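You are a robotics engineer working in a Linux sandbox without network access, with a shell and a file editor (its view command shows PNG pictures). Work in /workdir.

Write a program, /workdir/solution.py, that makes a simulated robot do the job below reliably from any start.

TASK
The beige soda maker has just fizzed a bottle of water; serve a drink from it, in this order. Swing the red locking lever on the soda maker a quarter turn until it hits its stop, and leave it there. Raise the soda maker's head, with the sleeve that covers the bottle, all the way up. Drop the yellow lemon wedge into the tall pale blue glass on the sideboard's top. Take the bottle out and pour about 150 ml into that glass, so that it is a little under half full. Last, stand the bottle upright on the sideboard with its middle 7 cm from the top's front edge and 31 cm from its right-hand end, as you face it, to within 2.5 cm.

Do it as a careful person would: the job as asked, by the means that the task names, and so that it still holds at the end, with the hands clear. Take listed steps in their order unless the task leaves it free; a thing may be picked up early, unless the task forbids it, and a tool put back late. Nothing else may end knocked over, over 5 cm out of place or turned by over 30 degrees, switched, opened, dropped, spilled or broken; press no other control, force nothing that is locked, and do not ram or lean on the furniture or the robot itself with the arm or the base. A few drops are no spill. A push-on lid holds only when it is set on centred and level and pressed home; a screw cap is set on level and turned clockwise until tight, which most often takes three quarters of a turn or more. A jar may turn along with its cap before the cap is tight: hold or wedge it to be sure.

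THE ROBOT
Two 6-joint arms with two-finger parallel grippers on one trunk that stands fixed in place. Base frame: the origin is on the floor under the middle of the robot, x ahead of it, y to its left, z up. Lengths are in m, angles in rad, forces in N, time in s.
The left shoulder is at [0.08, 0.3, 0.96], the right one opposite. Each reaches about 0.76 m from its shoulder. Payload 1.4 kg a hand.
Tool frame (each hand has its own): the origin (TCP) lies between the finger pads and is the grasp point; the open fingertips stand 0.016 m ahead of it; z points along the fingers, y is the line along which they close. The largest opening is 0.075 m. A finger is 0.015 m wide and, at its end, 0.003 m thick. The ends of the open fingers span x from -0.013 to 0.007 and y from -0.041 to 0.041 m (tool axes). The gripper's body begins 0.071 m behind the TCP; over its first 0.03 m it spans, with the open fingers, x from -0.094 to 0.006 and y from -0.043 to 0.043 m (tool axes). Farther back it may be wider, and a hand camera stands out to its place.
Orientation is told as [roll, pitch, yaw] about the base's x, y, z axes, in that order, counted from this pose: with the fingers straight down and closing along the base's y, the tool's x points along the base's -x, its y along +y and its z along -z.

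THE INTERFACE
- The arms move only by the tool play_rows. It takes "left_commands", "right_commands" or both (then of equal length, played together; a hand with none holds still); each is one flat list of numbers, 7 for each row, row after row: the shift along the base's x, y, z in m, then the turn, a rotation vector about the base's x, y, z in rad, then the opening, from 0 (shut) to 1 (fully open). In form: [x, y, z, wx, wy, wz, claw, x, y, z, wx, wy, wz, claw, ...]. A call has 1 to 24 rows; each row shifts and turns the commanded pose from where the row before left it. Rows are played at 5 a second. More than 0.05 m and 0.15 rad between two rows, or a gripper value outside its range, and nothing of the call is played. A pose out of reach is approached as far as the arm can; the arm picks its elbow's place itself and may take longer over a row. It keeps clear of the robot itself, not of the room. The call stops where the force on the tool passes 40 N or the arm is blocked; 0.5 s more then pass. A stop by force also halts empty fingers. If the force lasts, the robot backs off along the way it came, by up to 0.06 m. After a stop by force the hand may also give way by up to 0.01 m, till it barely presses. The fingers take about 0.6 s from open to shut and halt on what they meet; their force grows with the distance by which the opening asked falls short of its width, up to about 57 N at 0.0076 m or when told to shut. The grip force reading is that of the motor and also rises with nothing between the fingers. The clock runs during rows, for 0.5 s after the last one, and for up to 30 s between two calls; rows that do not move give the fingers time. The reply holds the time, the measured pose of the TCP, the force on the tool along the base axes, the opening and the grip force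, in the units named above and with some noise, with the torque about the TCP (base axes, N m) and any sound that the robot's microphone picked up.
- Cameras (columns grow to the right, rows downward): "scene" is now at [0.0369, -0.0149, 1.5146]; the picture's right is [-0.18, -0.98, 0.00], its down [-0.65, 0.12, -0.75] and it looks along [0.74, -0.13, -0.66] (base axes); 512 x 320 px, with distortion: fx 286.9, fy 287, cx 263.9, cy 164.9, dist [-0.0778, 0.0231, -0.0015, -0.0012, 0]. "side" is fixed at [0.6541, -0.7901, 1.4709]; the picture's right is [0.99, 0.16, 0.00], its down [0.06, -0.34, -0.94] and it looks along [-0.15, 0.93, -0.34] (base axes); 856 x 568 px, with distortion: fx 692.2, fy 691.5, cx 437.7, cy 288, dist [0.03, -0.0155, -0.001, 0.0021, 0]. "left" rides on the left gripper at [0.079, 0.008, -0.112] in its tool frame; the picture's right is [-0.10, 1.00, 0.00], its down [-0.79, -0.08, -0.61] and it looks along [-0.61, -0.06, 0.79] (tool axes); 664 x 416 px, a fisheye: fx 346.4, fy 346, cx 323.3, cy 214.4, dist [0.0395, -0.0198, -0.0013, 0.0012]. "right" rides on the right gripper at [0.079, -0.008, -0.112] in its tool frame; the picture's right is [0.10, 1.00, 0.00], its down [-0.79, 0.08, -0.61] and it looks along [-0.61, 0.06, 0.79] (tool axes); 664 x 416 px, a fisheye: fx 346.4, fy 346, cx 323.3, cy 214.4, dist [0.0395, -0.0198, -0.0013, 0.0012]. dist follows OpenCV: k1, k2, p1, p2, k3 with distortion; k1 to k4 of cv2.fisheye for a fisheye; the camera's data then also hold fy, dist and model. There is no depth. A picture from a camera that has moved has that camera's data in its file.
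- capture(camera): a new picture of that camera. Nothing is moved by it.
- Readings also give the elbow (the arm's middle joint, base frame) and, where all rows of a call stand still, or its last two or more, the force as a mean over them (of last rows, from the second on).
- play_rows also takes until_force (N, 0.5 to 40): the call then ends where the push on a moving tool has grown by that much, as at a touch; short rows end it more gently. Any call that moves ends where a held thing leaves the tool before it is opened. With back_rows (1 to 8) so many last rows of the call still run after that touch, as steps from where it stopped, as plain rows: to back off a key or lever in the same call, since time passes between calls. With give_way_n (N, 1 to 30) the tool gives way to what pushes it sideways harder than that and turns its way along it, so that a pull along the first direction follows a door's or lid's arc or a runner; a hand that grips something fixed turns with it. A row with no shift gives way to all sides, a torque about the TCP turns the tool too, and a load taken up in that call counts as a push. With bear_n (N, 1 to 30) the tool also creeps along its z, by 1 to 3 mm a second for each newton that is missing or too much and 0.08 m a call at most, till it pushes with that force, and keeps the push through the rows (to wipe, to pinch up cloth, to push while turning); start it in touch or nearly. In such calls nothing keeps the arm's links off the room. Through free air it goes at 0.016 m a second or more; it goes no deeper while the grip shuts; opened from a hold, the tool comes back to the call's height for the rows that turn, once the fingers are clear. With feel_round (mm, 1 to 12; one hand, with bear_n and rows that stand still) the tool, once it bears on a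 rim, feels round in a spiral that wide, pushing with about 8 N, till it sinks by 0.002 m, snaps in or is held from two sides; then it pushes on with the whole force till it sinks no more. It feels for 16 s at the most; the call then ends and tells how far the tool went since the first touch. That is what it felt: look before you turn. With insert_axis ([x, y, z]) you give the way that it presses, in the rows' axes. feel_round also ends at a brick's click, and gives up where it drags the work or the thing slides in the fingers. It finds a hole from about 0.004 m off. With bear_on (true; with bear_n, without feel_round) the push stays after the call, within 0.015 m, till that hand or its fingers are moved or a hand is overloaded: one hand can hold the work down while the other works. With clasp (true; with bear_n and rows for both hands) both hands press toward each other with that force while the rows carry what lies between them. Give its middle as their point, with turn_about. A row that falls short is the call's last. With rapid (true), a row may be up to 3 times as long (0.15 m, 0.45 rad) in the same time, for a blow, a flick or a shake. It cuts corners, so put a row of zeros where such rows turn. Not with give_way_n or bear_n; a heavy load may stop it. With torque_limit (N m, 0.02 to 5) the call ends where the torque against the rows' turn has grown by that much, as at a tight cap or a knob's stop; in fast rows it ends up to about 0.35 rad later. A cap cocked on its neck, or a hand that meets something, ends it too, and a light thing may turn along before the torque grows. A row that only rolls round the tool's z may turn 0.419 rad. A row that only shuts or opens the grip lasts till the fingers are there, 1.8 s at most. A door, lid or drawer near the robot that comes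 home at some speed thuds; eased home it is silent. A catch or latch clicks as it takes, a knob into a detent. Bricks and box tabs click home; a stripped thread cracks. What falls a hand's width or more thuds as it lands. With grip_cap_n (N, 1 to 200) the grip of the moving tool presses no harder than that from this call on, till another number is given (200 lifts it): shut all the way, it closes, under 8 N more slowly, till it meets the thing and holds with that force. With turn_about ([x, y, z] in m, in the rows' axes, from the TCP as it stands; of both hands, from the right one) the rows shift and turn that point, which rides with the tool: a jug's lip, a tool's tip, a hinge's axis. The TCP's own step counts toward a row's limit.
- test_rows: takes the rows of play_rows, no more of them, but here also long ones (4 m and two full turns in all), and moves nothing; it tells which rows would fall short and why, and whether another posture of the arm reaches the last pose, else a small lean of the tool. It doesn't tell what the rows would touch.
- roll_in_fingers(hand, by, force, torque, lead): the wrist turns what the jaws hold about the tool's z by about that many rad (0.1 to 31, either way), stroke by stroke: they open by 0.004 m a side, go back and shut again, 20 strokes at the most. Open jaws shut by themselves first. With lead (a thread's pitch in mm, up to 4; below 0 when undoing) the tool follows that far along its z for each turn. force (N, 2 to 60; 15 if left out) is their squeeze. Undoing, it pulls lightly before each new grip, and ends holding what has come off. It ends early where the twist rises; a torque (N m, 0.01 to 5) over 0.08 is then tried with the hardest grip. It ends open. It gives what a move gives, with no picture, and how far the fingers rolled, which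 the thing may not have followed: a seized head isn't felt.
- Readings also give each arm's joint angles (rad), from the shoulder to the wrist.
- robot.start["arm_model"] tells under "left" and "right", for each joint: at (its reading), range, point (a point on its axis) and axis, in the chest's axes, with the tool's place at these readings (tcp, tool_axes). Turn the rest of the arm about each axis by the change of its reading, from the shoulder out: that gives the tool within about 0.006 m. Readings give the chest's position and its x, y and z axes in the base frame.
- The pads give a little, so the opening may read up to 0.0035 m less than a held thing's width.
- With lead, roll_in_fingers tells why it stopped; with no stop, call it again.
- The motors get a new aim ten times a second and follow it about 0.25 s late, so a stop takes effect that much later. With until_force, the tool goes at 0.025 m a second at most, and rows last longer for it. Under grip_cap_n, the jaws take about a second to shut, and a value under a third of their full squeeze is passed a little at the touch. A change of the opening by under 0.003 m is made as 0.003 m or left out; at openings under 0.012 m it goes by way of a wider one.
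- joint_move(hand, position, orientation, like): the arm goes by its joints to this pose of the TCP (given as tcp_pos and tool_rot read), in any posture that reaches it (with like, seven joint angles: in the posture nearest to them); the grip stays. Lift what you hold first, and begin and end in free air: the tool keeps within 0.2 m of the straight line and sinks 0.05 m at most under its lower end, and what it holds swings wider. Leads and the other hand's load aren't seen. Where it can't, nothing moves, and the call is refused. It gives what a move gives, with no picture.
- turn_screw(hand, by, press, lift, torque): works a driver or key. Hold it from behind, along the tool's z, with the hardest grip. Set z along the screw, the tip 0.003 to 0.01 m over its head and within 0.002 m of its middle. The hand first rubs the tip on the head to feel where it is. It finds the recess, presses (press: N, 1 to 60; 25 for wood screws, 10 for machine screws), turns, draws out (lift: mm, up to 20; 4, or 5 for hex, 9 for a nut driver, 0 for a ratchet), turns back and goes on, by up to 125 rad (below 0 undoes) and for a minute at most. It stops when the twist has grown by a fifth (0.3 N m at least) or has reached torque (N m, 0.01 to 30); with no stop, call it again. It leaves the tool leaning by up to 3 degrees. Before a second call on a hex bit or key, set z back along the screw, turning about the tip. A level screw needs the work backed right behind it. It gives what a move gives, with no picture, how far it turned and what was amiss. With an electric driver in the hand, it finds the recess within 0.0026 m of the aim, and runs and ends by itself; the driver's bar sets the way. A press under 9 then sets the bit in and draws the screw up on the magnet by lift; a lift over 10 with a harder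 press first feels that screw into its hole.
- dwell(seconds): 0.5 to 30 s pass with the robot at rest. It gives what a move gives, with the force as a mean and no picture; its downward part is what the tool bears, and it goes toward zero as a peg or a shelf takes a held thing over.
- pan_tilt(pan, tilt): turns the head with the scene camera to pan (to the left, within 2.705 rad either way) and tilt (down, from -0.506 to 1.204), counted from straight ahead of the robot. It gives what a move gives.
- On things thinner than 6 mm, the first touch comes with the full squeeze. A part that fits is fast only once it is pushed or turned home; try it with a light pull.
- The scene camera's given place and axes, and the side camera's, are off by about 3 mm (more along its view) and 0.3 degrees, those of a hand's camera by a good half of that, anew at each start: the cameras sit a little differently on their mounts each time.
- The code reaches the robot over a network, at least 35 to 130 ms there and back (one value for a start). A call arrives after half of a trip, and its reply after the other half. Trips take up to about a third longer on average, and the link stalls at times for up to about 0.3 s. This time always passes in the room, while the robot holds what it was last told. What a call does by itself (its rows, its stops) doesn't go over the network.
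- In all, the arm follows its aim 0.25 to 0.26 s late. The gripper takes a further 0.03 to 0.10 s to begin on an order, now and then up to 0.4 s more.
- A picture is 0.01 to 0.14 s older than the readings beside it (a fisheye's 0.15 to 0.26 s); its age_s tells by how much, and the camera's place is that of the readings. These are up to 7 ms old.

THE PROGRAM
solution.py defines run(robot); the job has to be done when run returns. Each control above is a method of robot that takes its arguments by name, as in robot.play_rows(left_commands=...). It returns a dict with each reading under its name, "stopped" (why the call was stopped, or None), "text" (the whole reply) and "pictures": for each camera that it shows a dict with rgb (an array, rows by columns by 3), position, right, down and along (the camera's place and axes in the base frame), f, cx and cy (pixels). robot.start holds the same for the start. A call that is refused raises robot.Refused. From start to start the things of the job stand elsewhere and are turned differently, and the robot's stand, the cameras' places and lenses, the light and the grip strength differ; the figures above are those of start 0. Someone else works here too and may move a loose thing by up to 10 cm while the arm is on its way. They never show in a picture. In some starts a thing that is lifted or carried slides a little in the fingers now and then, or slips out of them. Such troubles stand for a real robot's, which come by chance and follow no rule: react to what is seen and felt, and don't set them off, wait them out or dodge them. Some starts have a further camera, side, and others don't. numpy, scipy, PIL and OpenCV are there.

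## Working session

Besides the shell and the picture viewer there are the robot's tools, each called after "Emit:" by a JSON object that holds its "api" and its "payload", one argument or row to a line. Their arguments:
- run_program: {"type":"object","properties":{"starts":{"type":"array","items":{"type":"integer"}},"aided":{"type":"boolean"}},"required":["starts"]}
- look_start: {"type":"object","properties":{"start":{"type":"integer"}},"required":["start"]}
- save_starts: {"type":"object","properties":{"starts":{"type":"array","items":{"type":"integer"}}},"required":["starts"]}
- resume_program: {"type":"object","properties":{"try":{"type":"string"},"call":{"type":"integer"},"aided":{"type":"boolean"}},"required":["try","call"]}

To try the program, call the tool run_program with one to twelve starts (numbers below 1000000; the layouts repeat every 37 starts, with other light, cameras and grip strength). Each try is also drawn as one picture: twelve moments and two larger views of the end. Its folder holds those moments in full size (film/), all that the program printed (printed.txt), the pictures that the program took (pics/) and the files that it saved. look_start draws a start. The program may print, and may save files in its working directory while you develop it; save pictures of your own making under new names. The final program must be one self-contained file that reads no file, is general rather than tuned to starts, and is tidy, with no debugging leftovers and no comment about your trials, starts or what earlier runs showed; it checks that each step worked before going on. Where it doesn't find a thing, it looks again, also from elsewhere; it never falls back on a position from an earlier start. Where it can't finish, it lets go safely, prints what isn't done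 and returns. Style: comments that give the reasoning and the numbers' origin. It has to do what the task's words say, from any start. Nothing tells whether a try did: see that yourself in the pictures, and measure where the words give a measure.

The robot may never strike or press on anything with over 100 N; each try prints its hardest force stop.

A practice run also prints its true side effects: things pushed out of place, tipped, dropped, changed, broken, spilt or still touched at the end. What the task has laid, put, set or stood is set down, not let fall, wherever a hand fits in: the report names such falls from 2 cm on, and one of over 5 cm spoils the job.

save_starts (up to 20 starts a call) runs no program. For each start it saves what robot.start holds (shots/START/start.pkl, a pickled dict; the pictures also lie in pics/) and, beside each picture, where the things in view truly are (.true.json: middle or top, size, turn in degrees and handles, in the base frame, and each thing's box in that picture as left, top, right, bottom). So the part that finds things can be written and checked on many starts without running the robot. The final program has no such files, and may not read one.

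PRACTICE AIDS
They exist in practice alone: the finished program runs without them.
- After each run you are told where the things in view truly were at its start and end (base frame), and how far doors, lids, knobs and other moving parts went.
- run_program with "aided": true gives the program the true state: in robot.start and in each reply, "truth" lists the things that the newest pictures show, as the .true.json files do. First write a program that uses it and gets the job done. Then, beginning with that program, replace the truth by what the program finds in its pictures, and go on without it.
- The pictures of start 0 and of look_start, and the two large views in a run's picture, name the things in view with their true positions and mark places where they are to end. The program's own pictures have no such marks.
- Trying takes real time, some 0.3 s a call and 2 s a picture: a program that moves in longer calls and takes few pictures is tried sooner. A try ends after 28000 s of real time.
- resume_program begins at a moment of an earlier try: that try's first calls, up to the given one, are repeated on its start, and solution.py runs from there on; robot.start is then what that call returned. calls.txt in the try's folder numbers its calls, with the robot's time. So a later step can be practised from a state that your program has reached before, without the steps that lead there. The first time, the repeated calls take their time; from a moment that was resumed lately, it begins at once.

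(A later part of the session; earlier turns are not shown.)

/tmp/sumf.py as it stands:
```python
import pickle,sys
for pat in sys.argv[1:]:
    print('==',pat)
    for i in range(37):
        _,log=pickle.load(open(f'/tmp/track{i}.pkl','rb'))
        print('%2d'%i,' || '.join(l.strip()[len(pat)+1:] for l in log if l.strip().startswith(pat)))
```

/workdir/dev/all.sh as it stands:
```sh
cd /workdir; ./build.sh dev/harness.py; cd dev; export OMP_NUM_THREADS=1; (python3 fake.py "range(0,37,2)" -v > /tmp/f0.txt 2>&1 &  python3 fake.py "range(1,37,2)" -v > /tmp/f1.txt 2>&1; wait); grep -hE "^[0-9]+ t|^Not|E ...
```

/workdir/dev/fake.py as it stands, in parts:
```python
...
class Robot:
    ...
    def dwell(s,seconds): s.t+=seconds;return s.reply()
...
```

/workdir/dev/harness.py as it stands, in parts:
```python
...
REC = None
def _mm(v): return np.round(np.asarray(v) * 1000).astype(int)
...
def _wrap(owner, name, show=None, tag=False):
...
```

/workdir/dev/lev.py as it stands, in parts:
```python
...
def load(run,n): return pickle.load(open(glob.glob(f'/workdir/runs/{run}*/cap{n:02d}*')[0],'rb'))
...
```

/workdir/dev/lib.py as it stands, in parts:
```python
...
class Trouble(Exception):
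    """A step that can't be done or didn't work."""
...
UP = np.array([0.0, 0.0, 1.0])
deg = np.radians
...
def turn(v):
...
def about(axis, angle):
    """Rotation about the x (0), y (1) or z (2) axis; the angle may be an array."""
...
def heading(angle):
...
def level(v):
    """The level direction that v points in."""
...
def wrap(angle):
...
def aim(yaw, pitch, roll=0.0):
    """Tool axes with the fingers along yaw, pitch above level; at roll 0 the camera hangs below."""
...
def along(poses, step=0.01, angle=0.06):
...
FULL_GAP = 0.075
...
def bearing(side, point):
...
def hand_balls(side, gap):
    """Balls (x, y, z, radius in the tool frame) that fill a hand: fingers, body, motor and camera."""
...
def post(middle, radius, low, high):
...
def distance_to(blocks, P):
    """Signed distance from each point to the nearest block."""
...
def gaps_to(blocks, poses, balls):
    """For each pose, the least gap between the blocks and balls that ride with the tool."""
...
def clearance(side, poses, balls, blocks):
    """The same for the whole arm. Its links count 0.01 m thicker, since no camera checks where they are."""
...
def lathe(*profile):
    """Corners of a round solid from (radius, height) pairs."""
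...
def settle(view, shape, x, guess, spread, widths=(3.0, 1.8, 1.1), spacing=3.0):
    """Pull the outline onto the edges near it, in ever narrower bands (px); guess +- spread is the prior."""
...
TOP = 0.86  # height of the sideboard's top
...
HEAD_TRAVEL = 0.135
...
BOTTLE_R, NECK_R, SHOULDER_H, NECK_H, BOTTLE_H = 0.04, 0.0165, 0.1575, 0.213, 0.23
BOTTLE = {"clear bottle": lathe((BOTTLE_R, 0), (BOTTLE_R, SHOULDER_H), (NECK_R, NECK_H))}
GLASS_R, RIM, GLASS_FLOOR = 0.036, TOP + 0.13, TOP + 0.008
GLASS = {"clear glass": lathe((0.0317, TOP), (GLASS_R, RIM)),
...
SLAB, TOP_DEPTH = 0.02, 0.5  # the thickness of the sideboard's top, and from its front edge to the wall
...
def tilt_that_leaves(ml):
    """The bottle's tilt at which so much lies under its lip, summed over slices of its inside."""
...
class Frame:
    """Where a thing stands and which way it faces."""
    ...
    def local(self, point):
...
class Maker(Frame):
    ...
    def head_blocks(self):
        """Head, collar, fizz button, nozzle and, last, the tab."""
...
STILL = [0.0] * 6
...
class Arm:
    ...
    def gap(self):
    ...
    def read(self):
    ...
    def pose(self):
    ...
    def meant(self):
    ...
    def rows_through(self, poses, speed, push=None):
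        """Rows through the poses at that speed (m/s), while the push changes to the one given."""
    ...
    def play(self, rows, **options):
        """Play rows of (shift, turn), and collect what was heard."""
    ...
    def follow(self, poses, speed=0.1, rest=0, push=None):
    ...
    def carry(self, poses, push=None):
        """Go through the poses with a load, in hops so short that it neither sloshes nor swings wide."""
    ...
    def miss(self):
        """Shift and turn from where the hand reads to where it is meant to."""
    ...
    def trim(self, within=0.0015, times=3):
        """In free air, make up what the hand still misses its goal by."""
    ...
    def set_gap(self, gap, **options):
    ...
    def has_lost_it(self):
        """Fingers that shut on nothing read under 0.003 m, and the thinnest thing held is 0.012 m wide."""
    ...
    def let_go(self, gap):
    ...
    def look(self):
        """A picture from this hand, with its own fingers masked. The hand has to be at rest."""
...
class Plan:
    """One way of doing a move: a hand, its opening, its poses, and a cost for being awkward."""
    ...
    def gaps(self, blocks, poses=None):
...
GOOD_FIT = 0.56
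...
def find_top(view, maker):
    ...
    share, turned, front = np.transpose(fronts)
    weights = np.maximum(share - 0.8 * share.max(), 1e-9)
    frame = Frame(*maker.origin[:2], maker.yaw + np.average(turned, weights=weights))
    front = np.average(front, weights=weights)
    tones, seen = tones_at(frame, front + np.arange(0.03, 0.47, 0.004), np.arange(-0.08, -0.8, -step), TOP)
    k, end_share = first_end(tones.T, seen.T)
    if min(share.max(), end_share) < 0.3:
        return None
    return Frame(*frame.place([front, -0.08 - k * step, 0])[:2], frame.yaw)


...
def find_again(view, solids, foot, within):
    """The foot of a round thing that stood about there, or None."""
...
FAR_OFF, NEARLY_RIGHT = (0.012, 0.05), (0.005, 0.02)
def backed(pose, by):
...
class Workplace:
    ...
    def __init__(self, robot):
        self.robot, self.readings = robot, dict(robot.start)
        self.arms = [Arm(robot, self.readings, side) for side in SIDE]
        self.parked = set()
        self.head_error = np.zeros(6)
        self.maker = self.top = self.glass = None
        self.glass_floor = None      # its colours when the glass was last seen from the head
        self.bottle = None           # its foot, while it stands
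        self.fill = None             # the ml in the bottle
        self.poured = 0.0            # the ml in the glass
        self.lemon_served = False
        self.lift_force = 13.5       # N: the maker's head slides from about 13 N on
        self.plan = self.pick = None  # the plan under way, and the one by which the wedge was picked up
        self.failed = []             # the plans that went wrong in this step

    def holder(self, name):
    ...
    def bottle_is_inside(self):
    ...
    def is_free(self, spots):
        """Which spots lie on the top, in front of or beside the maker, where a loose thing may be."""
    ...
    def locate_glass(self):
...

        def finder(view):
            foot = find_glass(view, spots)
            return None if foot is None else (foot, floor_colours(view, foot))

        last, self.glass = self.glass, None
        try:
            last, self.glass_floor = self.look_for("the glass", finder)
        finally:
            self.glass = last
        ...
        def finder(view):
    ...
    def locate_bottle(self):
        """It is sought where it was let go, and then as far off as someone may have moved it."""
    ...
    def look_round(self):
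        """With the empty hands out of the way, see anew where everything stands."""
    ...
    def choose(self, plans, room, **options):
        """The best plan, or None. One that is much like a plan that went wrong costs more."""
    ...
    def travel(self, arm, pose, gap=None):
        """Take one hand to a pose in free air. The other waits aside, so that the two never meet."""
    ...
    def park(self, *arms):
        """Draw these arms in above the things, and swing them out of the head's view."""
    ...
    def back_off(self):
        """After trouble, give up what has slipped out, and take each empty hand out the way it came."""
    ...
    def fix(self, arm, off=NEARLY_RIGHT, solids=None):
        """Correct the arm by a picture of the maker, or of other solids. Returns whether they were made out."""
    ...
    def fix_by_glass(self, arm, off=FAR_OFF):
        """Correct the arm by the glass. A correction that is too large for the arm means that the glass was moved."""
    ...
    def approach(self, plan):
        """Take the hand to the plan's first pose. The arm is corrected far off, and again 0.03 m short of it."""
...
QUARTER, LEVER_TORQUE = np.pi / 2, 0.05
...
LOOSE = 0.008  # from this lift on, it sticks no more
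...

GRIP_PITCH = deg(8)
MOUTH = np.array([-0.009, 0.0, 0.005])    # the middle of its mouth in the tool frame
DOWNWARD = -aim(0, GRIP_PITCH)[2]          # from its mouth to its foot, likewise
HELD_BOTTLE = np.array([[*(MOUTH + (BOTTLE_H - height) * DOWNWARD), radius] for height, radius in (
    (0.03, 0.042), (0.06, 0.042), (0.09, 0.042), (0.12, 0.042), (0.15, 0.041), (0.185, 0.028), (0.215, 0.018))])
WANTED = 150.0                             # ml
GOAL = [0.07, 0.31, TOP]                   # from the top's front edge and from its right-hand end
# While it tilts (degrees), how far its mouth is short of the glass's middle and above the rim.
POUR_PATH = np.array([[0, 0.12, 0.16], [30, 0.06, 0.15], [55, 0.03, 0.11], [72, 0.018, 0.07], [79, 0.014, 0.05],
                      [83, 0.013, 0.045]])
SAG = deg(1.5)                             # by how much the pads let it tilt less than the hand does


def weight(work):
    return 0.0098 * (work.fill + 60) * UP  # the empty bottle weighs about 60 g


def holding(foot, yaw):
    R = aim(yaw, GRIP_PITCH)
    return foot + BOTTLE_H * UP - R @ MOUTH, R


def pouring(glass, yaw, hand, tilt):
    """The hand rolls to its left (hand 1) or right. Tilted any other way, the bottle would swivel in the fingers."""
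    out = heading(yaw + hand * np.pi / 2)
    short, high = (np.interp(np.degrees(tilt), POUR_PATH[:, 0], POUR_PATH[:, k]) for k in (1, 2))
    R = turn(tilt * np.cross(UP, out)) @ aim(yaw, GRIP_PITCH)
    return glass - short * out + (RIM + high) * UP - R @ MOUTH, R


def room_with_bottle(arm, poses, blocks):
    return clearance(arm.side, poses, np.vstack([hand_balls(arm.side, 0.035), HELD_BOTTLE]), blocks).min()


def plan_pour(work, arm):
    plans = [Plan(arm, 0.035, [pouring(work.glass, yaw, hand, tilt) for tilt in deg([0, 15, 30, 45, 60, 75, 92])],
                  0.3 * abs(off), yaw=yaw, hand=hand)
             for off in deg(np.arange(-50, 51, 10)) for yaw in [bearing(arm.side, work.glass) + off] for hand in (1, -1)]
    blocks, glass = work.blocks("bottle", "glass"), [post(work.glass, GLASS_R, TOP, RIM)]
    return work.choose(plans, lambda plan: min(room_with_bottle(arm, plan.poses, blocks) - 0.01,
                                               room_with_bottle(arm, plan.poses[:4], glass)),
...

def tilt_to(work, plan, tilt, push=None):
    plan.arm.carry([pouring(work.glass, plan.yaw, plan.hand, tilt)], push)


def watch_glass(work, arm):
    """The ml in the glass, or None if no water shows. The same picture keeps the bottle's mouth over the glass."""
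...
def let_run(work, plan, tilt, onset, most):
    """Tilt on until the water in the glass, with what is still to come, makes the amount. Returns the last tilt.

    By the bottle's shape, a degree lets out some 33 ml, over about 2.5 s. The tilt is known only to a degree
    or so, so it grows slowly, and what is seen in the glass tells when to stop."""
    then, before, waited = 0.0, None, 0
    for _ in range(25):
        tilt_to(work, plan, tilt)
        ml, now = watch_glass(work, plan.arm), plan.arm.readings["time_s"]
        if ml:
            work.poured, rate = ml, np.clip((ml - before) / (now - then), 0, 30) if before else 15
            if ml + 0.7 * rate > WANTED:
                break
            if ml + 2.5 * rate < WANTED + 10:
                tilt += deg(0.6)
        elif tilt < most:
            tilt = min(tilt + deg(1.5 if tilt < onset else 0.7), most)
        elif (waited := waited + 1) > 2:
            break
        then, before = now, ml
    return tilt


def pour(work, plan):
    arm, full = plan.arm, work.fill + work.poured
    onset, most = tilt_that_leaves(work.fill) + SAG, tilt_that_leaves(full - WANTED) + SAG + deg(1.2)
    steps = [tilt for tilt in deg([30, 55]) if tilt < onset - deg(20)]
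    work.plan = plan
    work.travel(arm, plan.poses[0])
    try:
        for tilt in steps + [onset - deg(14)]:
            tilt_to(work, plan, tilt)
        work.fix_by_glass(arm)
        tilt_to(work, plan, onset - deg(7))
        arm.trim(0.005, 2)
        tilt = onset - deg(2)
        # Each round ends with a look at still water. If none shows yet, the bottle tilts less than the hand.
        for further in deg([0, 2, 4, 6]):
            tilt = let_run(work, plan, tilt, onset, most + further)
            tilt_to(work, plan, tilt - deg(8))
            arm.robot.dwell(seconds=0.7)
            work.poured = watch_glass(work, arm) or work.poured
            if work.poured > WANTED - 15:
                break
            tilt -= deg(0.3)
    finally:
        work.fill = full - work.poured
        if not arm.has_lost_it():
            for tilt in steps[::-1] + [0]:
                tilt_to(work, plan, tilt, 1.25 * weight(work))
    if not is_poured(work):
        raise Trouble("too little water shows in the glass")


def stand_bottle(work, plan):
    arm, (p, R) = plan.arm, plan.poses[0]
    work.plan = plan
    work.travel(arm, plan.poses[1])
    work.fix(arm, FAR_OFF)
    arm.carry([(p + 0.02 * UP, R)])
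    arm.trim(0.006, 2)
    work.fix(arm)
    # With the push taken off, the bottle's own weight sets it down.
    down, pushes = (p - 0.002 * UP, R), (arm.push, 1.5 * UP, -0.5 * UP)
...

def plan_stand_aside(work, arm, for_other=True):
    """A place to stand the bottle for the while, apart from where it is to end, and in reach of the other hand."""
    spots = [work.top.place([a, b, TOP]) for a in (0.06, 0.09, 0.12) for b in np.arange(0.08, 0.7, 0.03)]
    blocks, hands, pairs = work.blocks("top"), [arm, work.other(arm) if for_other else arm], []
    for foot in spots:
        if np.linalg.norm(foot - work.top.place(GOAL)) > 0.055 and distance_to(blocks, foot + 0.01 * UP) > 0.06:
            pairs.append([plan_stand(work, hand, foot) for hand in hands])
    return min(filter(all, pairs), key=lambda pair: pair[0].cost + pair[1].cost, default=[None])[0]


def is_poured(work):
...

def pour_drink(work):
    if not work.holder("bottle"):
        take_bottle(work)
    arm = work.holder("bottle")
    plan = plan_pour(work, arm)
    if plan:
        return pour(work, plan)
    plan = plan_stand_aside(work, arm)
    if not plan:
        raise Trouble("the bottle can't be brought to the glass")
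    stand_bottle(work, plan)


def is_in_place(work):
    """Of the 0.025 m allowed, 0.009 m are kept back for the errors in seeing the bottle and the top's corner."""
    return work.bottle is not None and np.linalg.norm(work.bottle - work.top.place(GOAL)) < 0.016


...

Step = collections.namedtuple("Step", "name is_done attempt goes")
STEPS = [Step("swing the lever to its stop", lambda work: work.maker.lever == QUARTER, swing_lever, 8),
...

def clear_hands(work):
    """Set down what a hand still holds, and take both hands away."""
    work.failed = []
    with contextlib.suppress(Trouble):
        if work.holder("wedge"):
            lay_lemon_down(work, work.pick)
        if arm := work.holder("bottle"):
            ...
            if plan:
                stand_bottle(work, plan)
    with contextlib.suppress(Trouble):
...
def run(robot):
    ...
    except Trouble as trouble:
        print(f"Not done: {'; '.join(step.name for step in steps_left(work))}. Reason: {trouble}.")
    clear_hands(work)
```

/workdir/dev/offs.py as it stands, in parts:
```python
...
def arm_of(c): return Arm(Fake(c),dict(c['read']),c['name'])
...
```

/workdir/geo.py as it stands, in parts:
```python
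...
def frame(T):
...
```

```bash
cd /workdir; python3 - <<'E'
p='src/80_bottle.py';s=open(p).read()
a=s.index('GRIP_PITCH = deg(8)');b=s.index('def tilt_to')
s=s[:a]+'''GRIP_PITCH = deg(8)
MOUTH = np.array([-0.009, 0.0, 0.009])  # its mouth in the tool frame, with the fingers just above its cone
WANTED = 150.0                          # ml
GOAL = [0.07, 0.31, TOP]                # from the top's front edge and from its right-hand end
# While it tilts (degrees): how far its mouth is short of the glass's middle and above the rim, and the hand's turn.
# Turned round the neck, the lower finger slopes down to the glass, so that no water runs back along it.
# From about 25 degrees on, the bottle's weight would swivel it in the fingers.
POUR_PATH = np.array([[0, 0.12, 0.13, 0], [30, 0.07, 0.12, 0], [55, 0.03, 0.10, 6], [72, 0.018, 0.07, 15],
                      [79, 0.014, 0.05, 15], [83, 0.013, 0.045, 15]])


class Grip:
    """How the bottle sits in the hand: its mouth shifted by x[:3] in the tool frame, and swivelled by x[3]."""

    def __init__(self, x=np.zeros(4)):
        self.slid, self.mouth = x[0], MOUTH + x[:3]
        self.axes = aim(0, GRIP_PITCH - x[3])  # the tool's, while the bottle is upright

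    def place(self, points):
        """Points of the bottle, from its foot, in the tool frame."""
        return self.mouth + (points - BOTTLE_H * UP) @ self.axes

    def balls(self):
        heights, radii = np.array([0.03, 0.06, 0.09, 0.12, 0.15, 0.185, 0.215]), [0.042] * 5 + [0.028, 0.018]
        return np.c_[self.place(heights[:, None] * UP), radii]

    def standing(self, foot, yaw):
        """The hand's pose with the bottle upright on that spot."""
        R = about(2, yaw) @ self.axes
        return foot + BOTTLE_H * UP - R @ self.mouth, R

    def pouring(self, glass, yaw, hand, tilt):
        """The hand's pose when it has rolled to its left (hand 1) or right."""
        out = heading(yaw + hand * QUARTER)
        short, high, turned = (np.interp(np.degrees(tilt), POUR_PATH[:, 0], POUR_PATH[:, k]) for k in (1, 2, 3))
        R = turn(tilt * np.cross(UP, out)) @ about(2, yaw + hand * deg(turned)) @ self.axes
        return glass - short * out + (RIM + high) * UP - R @ self.mouth, R


def sight_grip(work, arm):
    """See how the bottle sits now, since it may slide. The neck leaves it some 0.017 m to do so."""
    view, (p, R) = arm.look(), arm.pose()

    def shape(x):
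        return {name: p + Grip(x).place(solid) @ R.T for name, solid in {**BOTTLE, **NECK}.items()}

    guesses = np.array([[slid, 0, 0, swivel] for slid in (0, 0.006, 0.012, 0.018) for swivel in (0, -0.08, 0.08)])
    fit = max((settle(view, shape, guess, guess * [1, 0, 0, 0], np.array([0.01, 0.002, 0.001, 0.05]), (5, 3, 1.8, 1.1))
               for guess in guesses), key=lambda fit: fit.score)
    if fit.score > GOOD_FIT - 0.2:  # from this close, the clear bottle's edges are faint
        work.grip = Grip(fit.x)
        arm.load = work.grip.balls()


def weight(work):
    return 0.0098 * (work.fill + 60) * UP  # the empty bottle weighs about 60 g


def room_with_bottle(work, arm, poses, blocks):
    return clearance(arm.side, poses, np.vstack([hand_balls(arm.side, 0.035), work.grip.balls()]), blocks).min()


def plan_pour(work, arm):
    plans = []
    for off, hand in itertools.product(deg(np.arange(-50, 51, 10)), (1, -1)):
        yaw = bearing(arm.side, work.glass) + off
        poses = [work.grip.pouring(work.glass, yaw, hand, tilt) for tilt in deg([0, 15, 30, 45, 60, 75, 92])]
        plans.append(Plan(arm, 0.035, poses, 0.3 * abs(off), yaw=yaw, hand=hand))
    blocks, glass = work.blocks("bottle", "glass", "top"), [post(work.glass, GLASS_R, TOP, RIM)]
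    return work.choose(plans, lambda plan: min(room_with_bottle(work, arm, plan.poses, blocks) - 0.01,
                                               room_with_bottle(work, arm, plan.poses[:4], glass)),
                       wanted=0.012, least_spare=0.015)


def plan_stand(work, arm, foot):
    plans = [Plan(arm, FULL_GAP, [work.grip.standing(foot + up * UP, yaw) for up in (0, 0.04)], 0.3 * abs(off),
                  foot=foot, yaw=yaw)
             for off in deg(np.arange(-50, 51, 10)) for yaw in [bearing(arm.side, foot) + off]]
    blocks = work.blocks("bottle", "top")
    return work.choose(plans, lambda plan: min(
        room_with_bottle(work, arm, plan.poses, blocks),
        plan.gaps(blocks, [backed(plan.poses[0], by) for by in (0, 0.05, 0.1)]).min()), wanted=0.01, least_spare=0.012)


def plan_take(work):
    """Under the nozzle it has 0.007 m to rise, so it slides out first. A hand that can also pour comes first."""
    foot, inside, plans = work.bottle, work.bottle_is_inside(), []
    for arm in work.arms:
        then = plan_stand(work, arm, work.top.place(GOAL)) if is_poured(work) else plan_pour(work, arm)
        for off, out in itertools.product(deg(np.arange(-50, 51, 10)), deg(np.arange(-45, 46, 15)) if inside else [0]):
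            yaw, back = bearing(arm.side, foot) + off, -heading(work.maker.yaw + out)
            steps = [0.035 * back, 0.12 * back + 0.02 * UP] if inside else [0.01 * UP, 0.035 * UP]
            poses = [work.grip.standing(foot + step, yaw) for step in [0 * UP] + steps]
            cost = (then.cost if then else 2.5) + 0.3 * abs(off) + 0.15 * abs(wrap(work.maker.yaw + out - yaw)) * inside
            plans.append(Plan(arm, FULL_GAP, poses, cost))
    blocks, above = work.blocks("bottle", "base", "top", "head"), work.maker.head_blocks()

    def room(plan):
        way_in, way_out = [backed(plan.poses[0], by) for by in (0, 0.03, 0.06, 0.1)], along(plan.poses, 0.02)
        return min(plan.gaps(blocks + above, way_in).min(), room_with_bottle(work, plan.arm, way_out, blocks),
                   gaps_to(above, way_out, hand_balls(plan.arm.side, 0.035)).min())

    return work.choose(plans, room, wanted=0.008, least_spare=0.012)


def take_bottle(work):
    work.grip = Grip()
    plan = plan_take(work)
    if not plan:
        raise Trouble("no hand gets at the bottle")
    arm, heavy = plan.arm, weight(work)
    work.approach(plan)
    arm.set_gap(0, grip_cap_n=200)
    if not -0.004 < arm.gap() - 2 * NECK_R < 0.008:  # a little low, the fingers meet the cone
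        raise Trouble("the fingers missed the bottle's neck")
    # The soft arm is told to bear the weight, and somewhat more against its own friction.
    arm.holds, arm.load, arm.push_at = "bottle", work.grip.balls(), work.grip.place(0.08 * UP)
    arm.goal, work.bottle = arm.read(), None
    offset, rows = arm.meant()[0] - plan.poses[0][0], []
    for (p, R), speed, share in zip(plan.poses, (0.03, 0.04, 0.08), (0.89, 1.07, 1.22)):
        rows += arm.rows_through([(p + offset, R)], speed, share * heavy)
    arm.play(rows)


'''+s[b:]
s=s.replace("plan.arm.carry([pouring(work.glass,","plan.arm.carry([work.grip.pouring(work.glass,")
s=s.replace('''            if ml + 0.7 * rate > WANTED:
                break
            if ml + 2.5 * rate < WANTED + 10:''','''            if ml + 12 + 0.5 * rate > WANTED:  # some 12 ml follow while the bottle tilts back
                break
            if ml + 2.5 * rate < WANTED:''')
a=s.index('def pour(work, plan)');b=s.index('def plan_stand_aside')
s=s[:a]+'''def pour(work, plan):
    arm, full = plan.arm, work.fill + work.poured
    onset, most = tilt_that_leaves(work.fill) + deg(0.5), tilt_that_leaves(full - WANTED) + deg(2)
    steps = [tilt for tilt in deg([30, 55]) if tilt < onset - deg(20)]
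    try:
        for tilt in steps + [onset - deg(14)]:
            tilt_to(work, plan, tilt)
        work.fix_by_glass(arm)
        sight_grip(work, arm)
        if needs_new_grip(work, 0.009):
            raise Trouble("the bottle slid in the fingers")
        tilt_to(work, plan, onset - deg(7))
        arm.trim(0.005, 2)
        tilt = onset - deg(2)
        # Each round ends with a look at still water. If none shows yet, the bottle tilts less than the hand.
        for further in deg([0, 2, 4, 6]):
            tilt = let_run(work, plan, tilt, onset, most + further)
            tilt_to(work, plan, tilt - deg(8))
            arm.robot.dwell(seconds=0.7)
            work.poured = watch_glass(work, arm) or work.poured
            if work.poured > WANTED - 15:
                break
            tilt -= deg(0.3)
    finally:
        work.fill = full - work.poured
        if not arm.has_lost_it():
            for tilt in steps[::-1] + [0]:
                tilt_to(work, plan, tilt, 1.25 * weight(work))
    if not is_poured(work):
        raise Trouble("too little water shows in the glass")


def stand_bottle(work, plan):
    arm, work.plan = plan.arm, plan
    work.travel(arm, plan.poses[1])
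    work.fix(arm, FAR_OFF)
    sight_grip(work, arm)
    p, R = work.grip.standing(plan.foot, plan.yaw)
    arm.carry([(p + 0.018 * UP, R)])
    arm.trim(0.006, 2)
    work.fix(arm)
    # With the push taken off, the bottle's own weight sets it down. With nothing under it, it sinks by 0.02 m.
    down, bearing_it = (p - 0.002 * UP, R), arm.push
    arm.play([row for push in (bearing_it, 1.5 * UP, -0.5 * UP) for row in arm.rows_through([down], 0.04, push)]
             + [STILL])
    if arm.miss()[0][2] > 0.011:
        arm.carry([plan.poses[1]], bearing_it)
        raise Trouble("the bottle doesn't meet the top")
    p, R = arm.pose()
    work.bottle = (p + R @ work.grip.place(0 * UP)) * [1, 1, 0] + TOP * UP
    arm.let_go(FULL_GAP)
    arm.follow([(p - 0.1 * level(R[:, 2]) + 0.02 * UP, R)], 0.1, push=0 * UP)
    work.park(arm)
    work.locate_bottle()


'''+s[b:]
a=s.index('def pour_drink');b=s.index('def is_in_place')
s=s[:a]+'''def needs_new_grip(work, leeway):
    """Held by little more than its lip, it may break out when tilted. After two new grips, that is risked."""
    return work.grip.slid > leeway and work.new_grips < 2


def pour_drink(work):
    if not work.holder("bottle"):
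        take_bottle(work)
    arm = work.holder("bottle")
    plan = work.plan = plan_pour(work, arm)
    if plan:
        work.travel(arm, plan.poses[0])
        sight_grip(work, arm)
        if not needs_new_grip(work, 0.006):
            return pour(work, plan)
        work.new_grips += 1
    aside = plan_stand_aside(work, arm, for_other=not plan)
    if not aside:
        raise Trouble("the bottle can't be brought to the glass")
    stand_bottle(work, aside)


'''+s[b:]
open(p,'w').write(s)

p='src/25_things.py';s=open(p).read()
s=s.replace('''GLASS_R, RIM, GLASS_FLOOR''','''NECK = {"clear neck": lathe((NECK_R, NECK_H), (NECK_R, BOTTLE_H))}
GLASS_R, RIM, GLASS_FLOOR''',1)
open(p,'w').write(s)

p='src/40_finding.py';s=open(p).read()
s=s.replace('''    return Frame(*frame.place([front, -0.08 - k * step, 0])[:2], frame.yaw)''','''    end = -0.08 - k * step
    end += max(end - frame.local(view.eye)[1], 0) * SLAB / (view.eye[2] - TOP)  # from beyond, the end's face shows too
    return Frame(*frame.place([front, end, 0])[:2], frame.yaw)''')
open(p,'w').write(s)

p='src/50_workplace.py';s=open(p).read()
s=s.replace('''        self.fill = None             # the ml in the bottle
''','''        self.grip, self.new_grips = None, 0  # how it sits in the hand, and how often it was taken anew
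        self.fill = None             # the ml in the bottle
''')
s=s.replace('''        def finder(view):
            found = (find_again(view, BOTTLE, self.bottle, within) for within in (0.04, 0.11))
            return next((foot for foot in found if foot is not None), None)
''','''        def finder(view):
            for within in (0.04, 0.11):
                foot = find_again(view, BOTTLE, self.bottle, within)
                if foot is not None and self.is_free(foot[None])[0] and distance_to(
                        self.blocks("bottle", "top"), foot + 0.01 * UP) > BOTTLE_R / 2:
                    return foot
            return None
''')
open(p,'w').write(s)

p='src/90_run.py';s=open(p).read()
a=s.index('Step = collections');b=s.index('def clear_hands')
s=s[:a]+'''Step = collections.namedtuple("Step", "name is_done attempt goes vital", defaults=[True])
STEPS = [Step("swing the lever to its stop", lambda work: work.maker.lever == QUARTER or work.maker.lift >= LOOSE,
              swing_lever, 8),
         Step("loosen the maker's head", lambda work: work.maker.lift >= LOOSE, squeeze_head, 4),
         Step("raise the maker's head", lambda work: work.maker.lift == HEAD_TRAVEL, lift_head, 4),
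         Step("leave the lever at its stop", lambda work: work.maker.lever == QUARTER, swing_lever, 2, vital=False),
         Step("drop the lemon wedge into the glass", lambda work: work.lemon_served, serve_lemon, 7),
         Step("pour the drink", is_poured, pour_drink, 8),
         Step("stand the bottle in its place", is_in_place, put_bottle_in_place, 5)]


def steps_left(work):
    return [step for step in STEPS if work.maker is None or not step.is_done(work)]


def work_through(work):
    """Always go at the first step that isn't done. Only one that the others don't depend on may be given up."""
    goes, reason = collections.Counter(), "it didn't work"
    while steps := [step for step in steps_left(work) if step.vital or goes[step] < step.goes]:
        step, work.plan = steps[0], None
        if goes[step] == step.goes:
            raise Trouble(reason)
        goes[step] += 1
        try:
            step.attempt(work)
            work.failed = []
        except Trouble as trouble:
            reason = str(trouble)
            work.failed += [work.plan] if work.plan else []
            with contextlib.suppress(Trouble):  # the next go, with what is known so far, may still work
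                work.back_off()
                work.look_round()


'''+s[b:]
s=s.replace('''        print(f"Not done: {'; '.join(step.name for step in steps_left(work))}. Reason: {trouble}.")
    clear_hands(work)''','''        print(f"Given up, because {trouble}.")
    clear_hands(work)
    for step in steps_left(work):
        print(f"Not done: {step.name}.")''')
open(p,'w').write(s)
E
cat >> dev/harness.py <<'E'
_wrap(None, 'sight_grip', lambda r, w, arm: f"mouth {_mm(w.grip.mouth - MOUTH)} swivel {np.degrees(GRIP_PITCH - np.arcsin(w.grip.axes[2, 2])):.1f} gap {arm.gap():.4f} tilt {REC.T.get('soda bottle', {}).get('tilt', '')}", True)
E
cat >> dev/fake_patch.py <<'E'
S.sight_grip=lambda w,a:a.look()
E
./build.sh dev/harness.py; cd dev; python3 - <<'E'
import sys;sys.path[:0]=['/workdir','/workdir/dev']
from offs import *
import lib,re,time
lib.MOUTH[2]=0.005
class W: pass
for s in ['039_start14','039_start0','039_start23','039_start5','039_start1']:
    d='/workdir/runs/'+s
    tot={int(m[1]):(np.array(m[2].split(),float)/1000,deg(np.array(m[3].split(),float))) for m in re.finditer(r'learn . cap (\d+) moved \[.*?\] total \[(.*?)\] \[(.*?)\]',open(d+'/log.txt').read())}
    m=re.search(r'find_glass \[(.*?)\] true \[(.*?)\]',open(d+'/log.txt').read());bias=(np.array(m[1].split(),float)-np.array(m[2].split(),float))*[1,1,0]/1000
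    for f in sorted(glob.glob(d+'/cap*_left_*.pkl')+glob.glob(d+'/cap*_right_*.pkl')):
        c=pickle.load(open(f,'rb'));n=int(re.search(r'cap(\d+)',f)[1]);a=arm_of(c)
        if n not in tot or not 0.027<a.gap()<0.04 or c['tag']!='fix': continue
        p,R=a.read();p,R=p+tot[n][0]-bias,turn(tot[n][1])@R
        w=W();w.grip=None;t=time.process_time();sight_grip(w,a)
        print(s,n,((np.array(c['T']['soda bottle']['centre'])-p)@R*1000).round(),(w.grip.place(0.115*UP)*1000).round(),(w.grip.mouth-MOUTH)*1000,round(time.process_time()-t,2))
E
```

```text
built
039_start14 30 [111.   5.   3.] [114.   3.  -5.] [8.6 2.7 0.5] 0.36
039_start14 41 [124.  -2. -11.] [121.   2.  -8.] [15.4  2.4 -0.6] 0.26
039_start14 42 [123.  -2. -11.] [120.   2.  -8.] [14.6  2.4 -0.5] 0.24
039_start14 51 [104.   0. -12.] [101.   3. -11.] [-3.8  2.7 -0.9] 0.35
039_start14 52 [104.  -4. -11.] [102.   2. -12.] [-3.3  2.3 -1.3] 0.36
039_start0 29 [106.  -1.  -7.] [107.   1.  -9.] [ 2.   1.  -1.2] 0.24
039_start0 40 [102.   1.  -9.] [105.   1. -10.] [0.2 0.9 0.7] 0.35
039_start0 41 [103.   0. -11.] [106.   1.  -9.] [ 0.9  0.7 -0. ] 0.33
039_start23 26 [104.  -2. -10.] [103.  -0.  -7.] [-2.7 -0.3 -0.5] 0.28
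039_start23 36 [104.  -7. -11.] [104.   1. -14.] [0.  0.8 0.6] 0.36
039_start23 37 [106.  -7. -13.] [103.  -0. -11.] [-1.9 -0.1 -1. ] 0.25
039_start5 26 [106.   0. -11.] [104.   3.  -9.] [-0.8  3.   0.8] 0.3
039_start5 37 [108.  -4.  -8.] [103.   2.  -8.] [-2.3  2.3 -0.7] 0.34
039_start5 38 [111.  -4.  -8.] [104.   2.  -9.] [-1.7  2.1 -0.9] 0.36
039_start1 26 [103.  -1.  -6.] [100.   1.  -6.] [-5.4  0.9  0.5] 0.31
039_start1 38 [110.  -6. -12.] [108.   1. -11.] [ 2.6  0.5 -1.2] 0.28
039_start1 39 [111.  -2. -15.] [109.   0. -12.] [ 3.8  0.4 -1.4] 0.39
```

```bash
cd /workdir; python3 - <<'E'
p='src/80_bottle.py';s=open(p).read()
s=s.replace('''    """Held by little more than its lip, it may break out when tilted. After two new grips, that is risked."""
    return work.grip.slid > leeway and work.new_grips < 2
''','''    """Held by little more than its lip, it may break out when tilted. If it keeps sliding, that is risked."""
    work.slides += work.grip.slid > leeway
    return work.grip.slid > leeway and work.slides < 4
''')
s=s.replace('''            return pour(work, plan)
        work.new_grips += 1
''','''            return pour(work, plan)
''')
open(p,'w').write(s)
p='src/50_workplace.py';s=open(p).read()
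s=s.replace("self.grip, self.new_grips = None, 0  # how it sits in the hand, and how often it was taken anew","self.grip = None             # how it sits in the hand\n        self.slides = 0              # how often it was seen to have slid there")
open(p,'w').write(s)
E
time bash dev/all.sh; python3 /tmp/sumf.py plan_squeeze | cut -c1-80 | paste - - | head -20
```

```text
built
0 t 199 cpu 10 swing:33 squee:55 lift_:83 serve:118 pour_:175 put_b:199 
1 t 203 cpu 11 swing:32 squee:58 lift_:85 serve:121 pour_:180 put_b:203 
2 t 213 cpu 15 swing:32 swing:55 squee:77 lift_:99 serve:135 pour_:191 put_b:213 
3 t 217 cpu 17 swing:33 swing:56 squee:77 lift_:100 serve:136 pour_:194 put_b:217 
4 t 193 cpu 9 swing:30 squee:53 lift_:81 serve:114 pour_:170 put_b:193 
5 t 203 cpu 11 swing:31 squee:54 lift_:82 serve:117 pour_:176 put_b:203 
6 t 206 cpu 10 swing:31 squee:53 lift_:81 serve:118 pour_:175 put_b:206 
7 t 200 cpu 9 swing:31 squee:56 lift_:83 serve:120 pour_:178 put_b:200 
8 t 204 cpu 13 swing:33 squee:56 lift_:86 serve:124 pour_:180 put_b:204 
9 t 216 cpu 13 swing:31 swing:53 squee:75 lift_:97 serve:137 pour_:194 put_b:216 
10 t 197 cpu 7 swing:29 squee:48 lift_:74 serve:112 pour_:166 put_b:197 {'reach 4 pick_lemon'}
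11 t 230 cpu 13 swing:31 swing:59 squee:85 lift_:113 serve:148 pour_:207 put_b:230 
12 t 196 cpu 9 swing:31 squee:54 lift_:83 serve:119 pour_:175 put_b:196 
13 t 218 cpu 9 swing:29 swing:49 squee:70 lift_:98 serve:135 pour_:195 put_b:218 
14 t 188 cpu 4 swing:26 squee:48 lift_:74 serve:106 pour_:162 put_b:188 
15 t 206 cpu 9 swing:30 squee:53 lift_:81 serve:116 pour_:175 put_b:206 
16 t 199 cpu 6 swing:28 squee:51 lift_:78 serve:114 pour_:172 put_b:199 
17 t 198 cpu 9 swing:29 squee:51 lift_:78 serve:115 pour_:172 put_b:198 
18 t 210 cpu 9 swing:29 swing:50 squee:72 lift_:94 serve:127 pour_:187 put_b:210 
19 t 198 cpu 9 swing:32 squee:54 lift_:82 serve:118 pour_:175 put_b:198 
20 t 184 cpu 7 swing:27 squee:47 lift_:69 serve:103 pour_:159 put_b:184 
21 t 198 cpu 7 swing:29 squee:51 lift_:80 serve:116 pour_:175 put_b:198 
22 t 195 cpu 10 swing:30 squee:51 lift_:79 serve:114 pour_:172 put_b:195 
23 t 198 cpu 6 swing:28 squee:50 lift_:78 serve:114 pour_:172 put_b:198 
24 t 198 cpu 8 swing:29 squee:55 lift_:81 serve:119 pour_:176 put_b:198 
25 t 184 cpu 5 swing:27 squee:46 lift_:73 serve:111 pour_:164 put_b:184 
26 t 241 cpu 9 swing:29 swing:50 squee:71 lift_:93 serve:126 serve:159 pour_:217 put_b:241 
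27 t 212 cpu 5 swing:27 swing:46 squee:67 lift_:94 serve:130 pour_:189 put_b:212 
28 t 190 cpu 5 swing:28 squee:49 lift_:77 serve:111 pour_:169 put_b:190 
29 t 190 cpu 5 swing:28 squee:49 lift_:77 serve:112 pour_:168 put_b:190 
30 t 195 cpu 5 swing:27 squee:49 lift_:75 serve:112 pour_:170 put_b:195 
31 t 194 cpu 6 swing:28 squee:50 lift_:78 serve:112 pour_:171 put_b:194 
32 t 196 cpu 6 swing:27 squee:49 lift_:77 serve:111 pour_:170 put_b:196 
33 t 199 cpu 6 swing:28 squee:50 lift_:80 serve:117 pour_:175 put_b:199 {'reach 3 pick_lemon'}
34 t 199 cpu 6 swing:28 squee:54 lift_:80 serve:116 pour_:174 put_b:199 
35 t 197 cpu 6 swing:28 squee:50 lift_:80 serve:115 pour_:173 put_b:197 
36 t 209 cpu 8 swing:29 swing:49 squee:70 lift_:92 serve:127 pour_:186 put_b:209 
== plan_squeeze	 0 r c0.52 room 7 spare 20 az 50 pitch -0 wyaw 20 roll -90 gap 0.075 margin=0.00
 1 l c0.34 room 7 spare 49 az 5 pitch -0 wyaw 41 roll -90 gap 0.075 margin=0.006	 2 l c0.53 room 5 spare 31 az 15 pitch -0 wyaw 46 roll 90 gap 0.075 margin=0.005
 3 l c0.54 room 5 spare 29 az 15 pitch -0 wyaw 46 roll 90 gap 0.075 margin=0.005	 4 r c0.34 room 7 spare 49 az 50 pitch -0 wyaw 29 roll -90 gap 0.075 margin=0.00
 5 r c0.35 room 7 spare 47 az 50 pitch -0 wyaw 26 roll -90 gap 0.075 margin=0.00	 6 r c0.37 room 7 spare 38 az 50 pitch -0 wyaw 23 roll -90 gap 0.075 margin=0.00
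 7 l c0.34 room 7 spare 49 az 5 pitch -0 wyaw 44 roll -90 gap 0.075 margin=0.006	 8 r c0.34 room 7 spare 49 az 5 pitch -0 wyaw -28 roll -90 gap 0.075 margin=0.00
 9 l c0.53 room 5 spare 31 az 15 pitch -0 wyaw 46 roll 90 gap 0.075 margin=0.005	10 r c0.34 room 7 spare 49 az 5 pitch -0 wyaw -5 roll -90 gap 0.075 margin=0.006
11 l c1.08 room 3 spare 19 az 0 pitch -0 wyaw 28 roll 90 gap 0.075 margin=0.003	12 r c0.34 room 7 spare 49 az 5 pitch -0 wyaw -25 roll -90 gap 0.075 margin=0.00
13 l c0.98 room 3 spare 27 az 0 pitch -0 wyaw 23 roll 90 gap 0.075 margin=0.003	14 r c0.37 room 7 spare 36 az 50 pitch -0 wyaw 40 roll -90 gap 0.075 margin=0.00
15 r c0.38 room 7 spare 35 az 50 pitch -0 wyaw 23 roll -90 gap 0.075 margin=0.00	16 r c0.34 room 7 spare 49 az 50 pitch -0 wyaw 28 roll -90 gap 0.075 margin=0.00
17 r c0.34 room 7 spare 49 az 50 pitch -0 wyaw 34 roll -90 gap 0.075 margin=0.00	18 l c0.50 room 5 spare 36 az 15 pitch -0 wyaw 45 roll 90 gap 0.075 margin=0.005
19 r c0.50 room 7 spare 21 az 50 pitch -0 wyaw 20 roll -90 gap 0.075 margin=0.00	20 r c0.34 room 7 spare 49 az 5 pitch -0 wyaw 36 roll -90 gap 0.075 margin=0.006
21 r c0.34 room 7 spare 49 az 5 pitch -0 wyaw -28 roll -90 gap 0.075 margin=0.00	22 r c0.34 room 7 spare 49 az 50 pitch -0 wyaw 31 roll -90 gap 0.075 margin=0.00
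23 r c0.34 room 7 spare 49 az 50 pitch -0 wyaw 29 roll -90 gap 0.075 margin=0.00	24 l c0.34 room 7 spare 49 az 5 pitch -0 wyaw 41 roll -90 gap 0.075 margin=0.006
25 r c0.34 room 7 spare 49 az 5 pitch -0 wyaw -14 roll -90 gap 0.075 margin=0.00	26 l c0.51 room 5 spare 34 az 15 pitch -0 wyaw 45 roll 90 gap 0.075 margin=0.005
27 l c0.99 room 3 spare 27 az 0 pitch -0 wyaw 23 roll 90 gap 0.075 margin=0.003	28 r c0.41 room 7 spare 30 az 50 pitch -0 wyaw 22 roll -90 gap 0.075 margin=0.00
29 r c0.37 room 7 spare 36 az 50 pitch -0 wyaw 23 roll -90 gap 0.075 margin=0.00	30 r c0.34 room 7 spare 49 az 50 pitch -0 wyaw 33 roll -90 gap 0.075 margin=0.00
31 r c0.44 room 7 spare 26 az 50 pitch -0 wyaw 21 roll -90 gap 0.075 margin=0.00	32 r c0.35 room 7 spare 46 az 50 pitch -0 wyaw 25 roll -90 gap 0.075 margin=0.00
33 r c0.34 room 7 spare 49 az 5 pitch -0 wyaw -28 roll -90 gap 0.075 margin=0.00	34 l c0.34 room 7 spare 49 az 5 pitch -0 wyaw 42 roll -90 gap 0.075 margin=0.006
35 r c0.34 room 7 spare 49 az 5 pitch -0 wyaw -27 roll -90 gap 0.075 margin=0.00	36 l c0.46 room 6 spare 35 az 20 pitch -0 wyaw 49 roll 90 gap 0.075 margin=0.005
real	3m12.779s
user	5m58.565s
sys	0m4.270s
```

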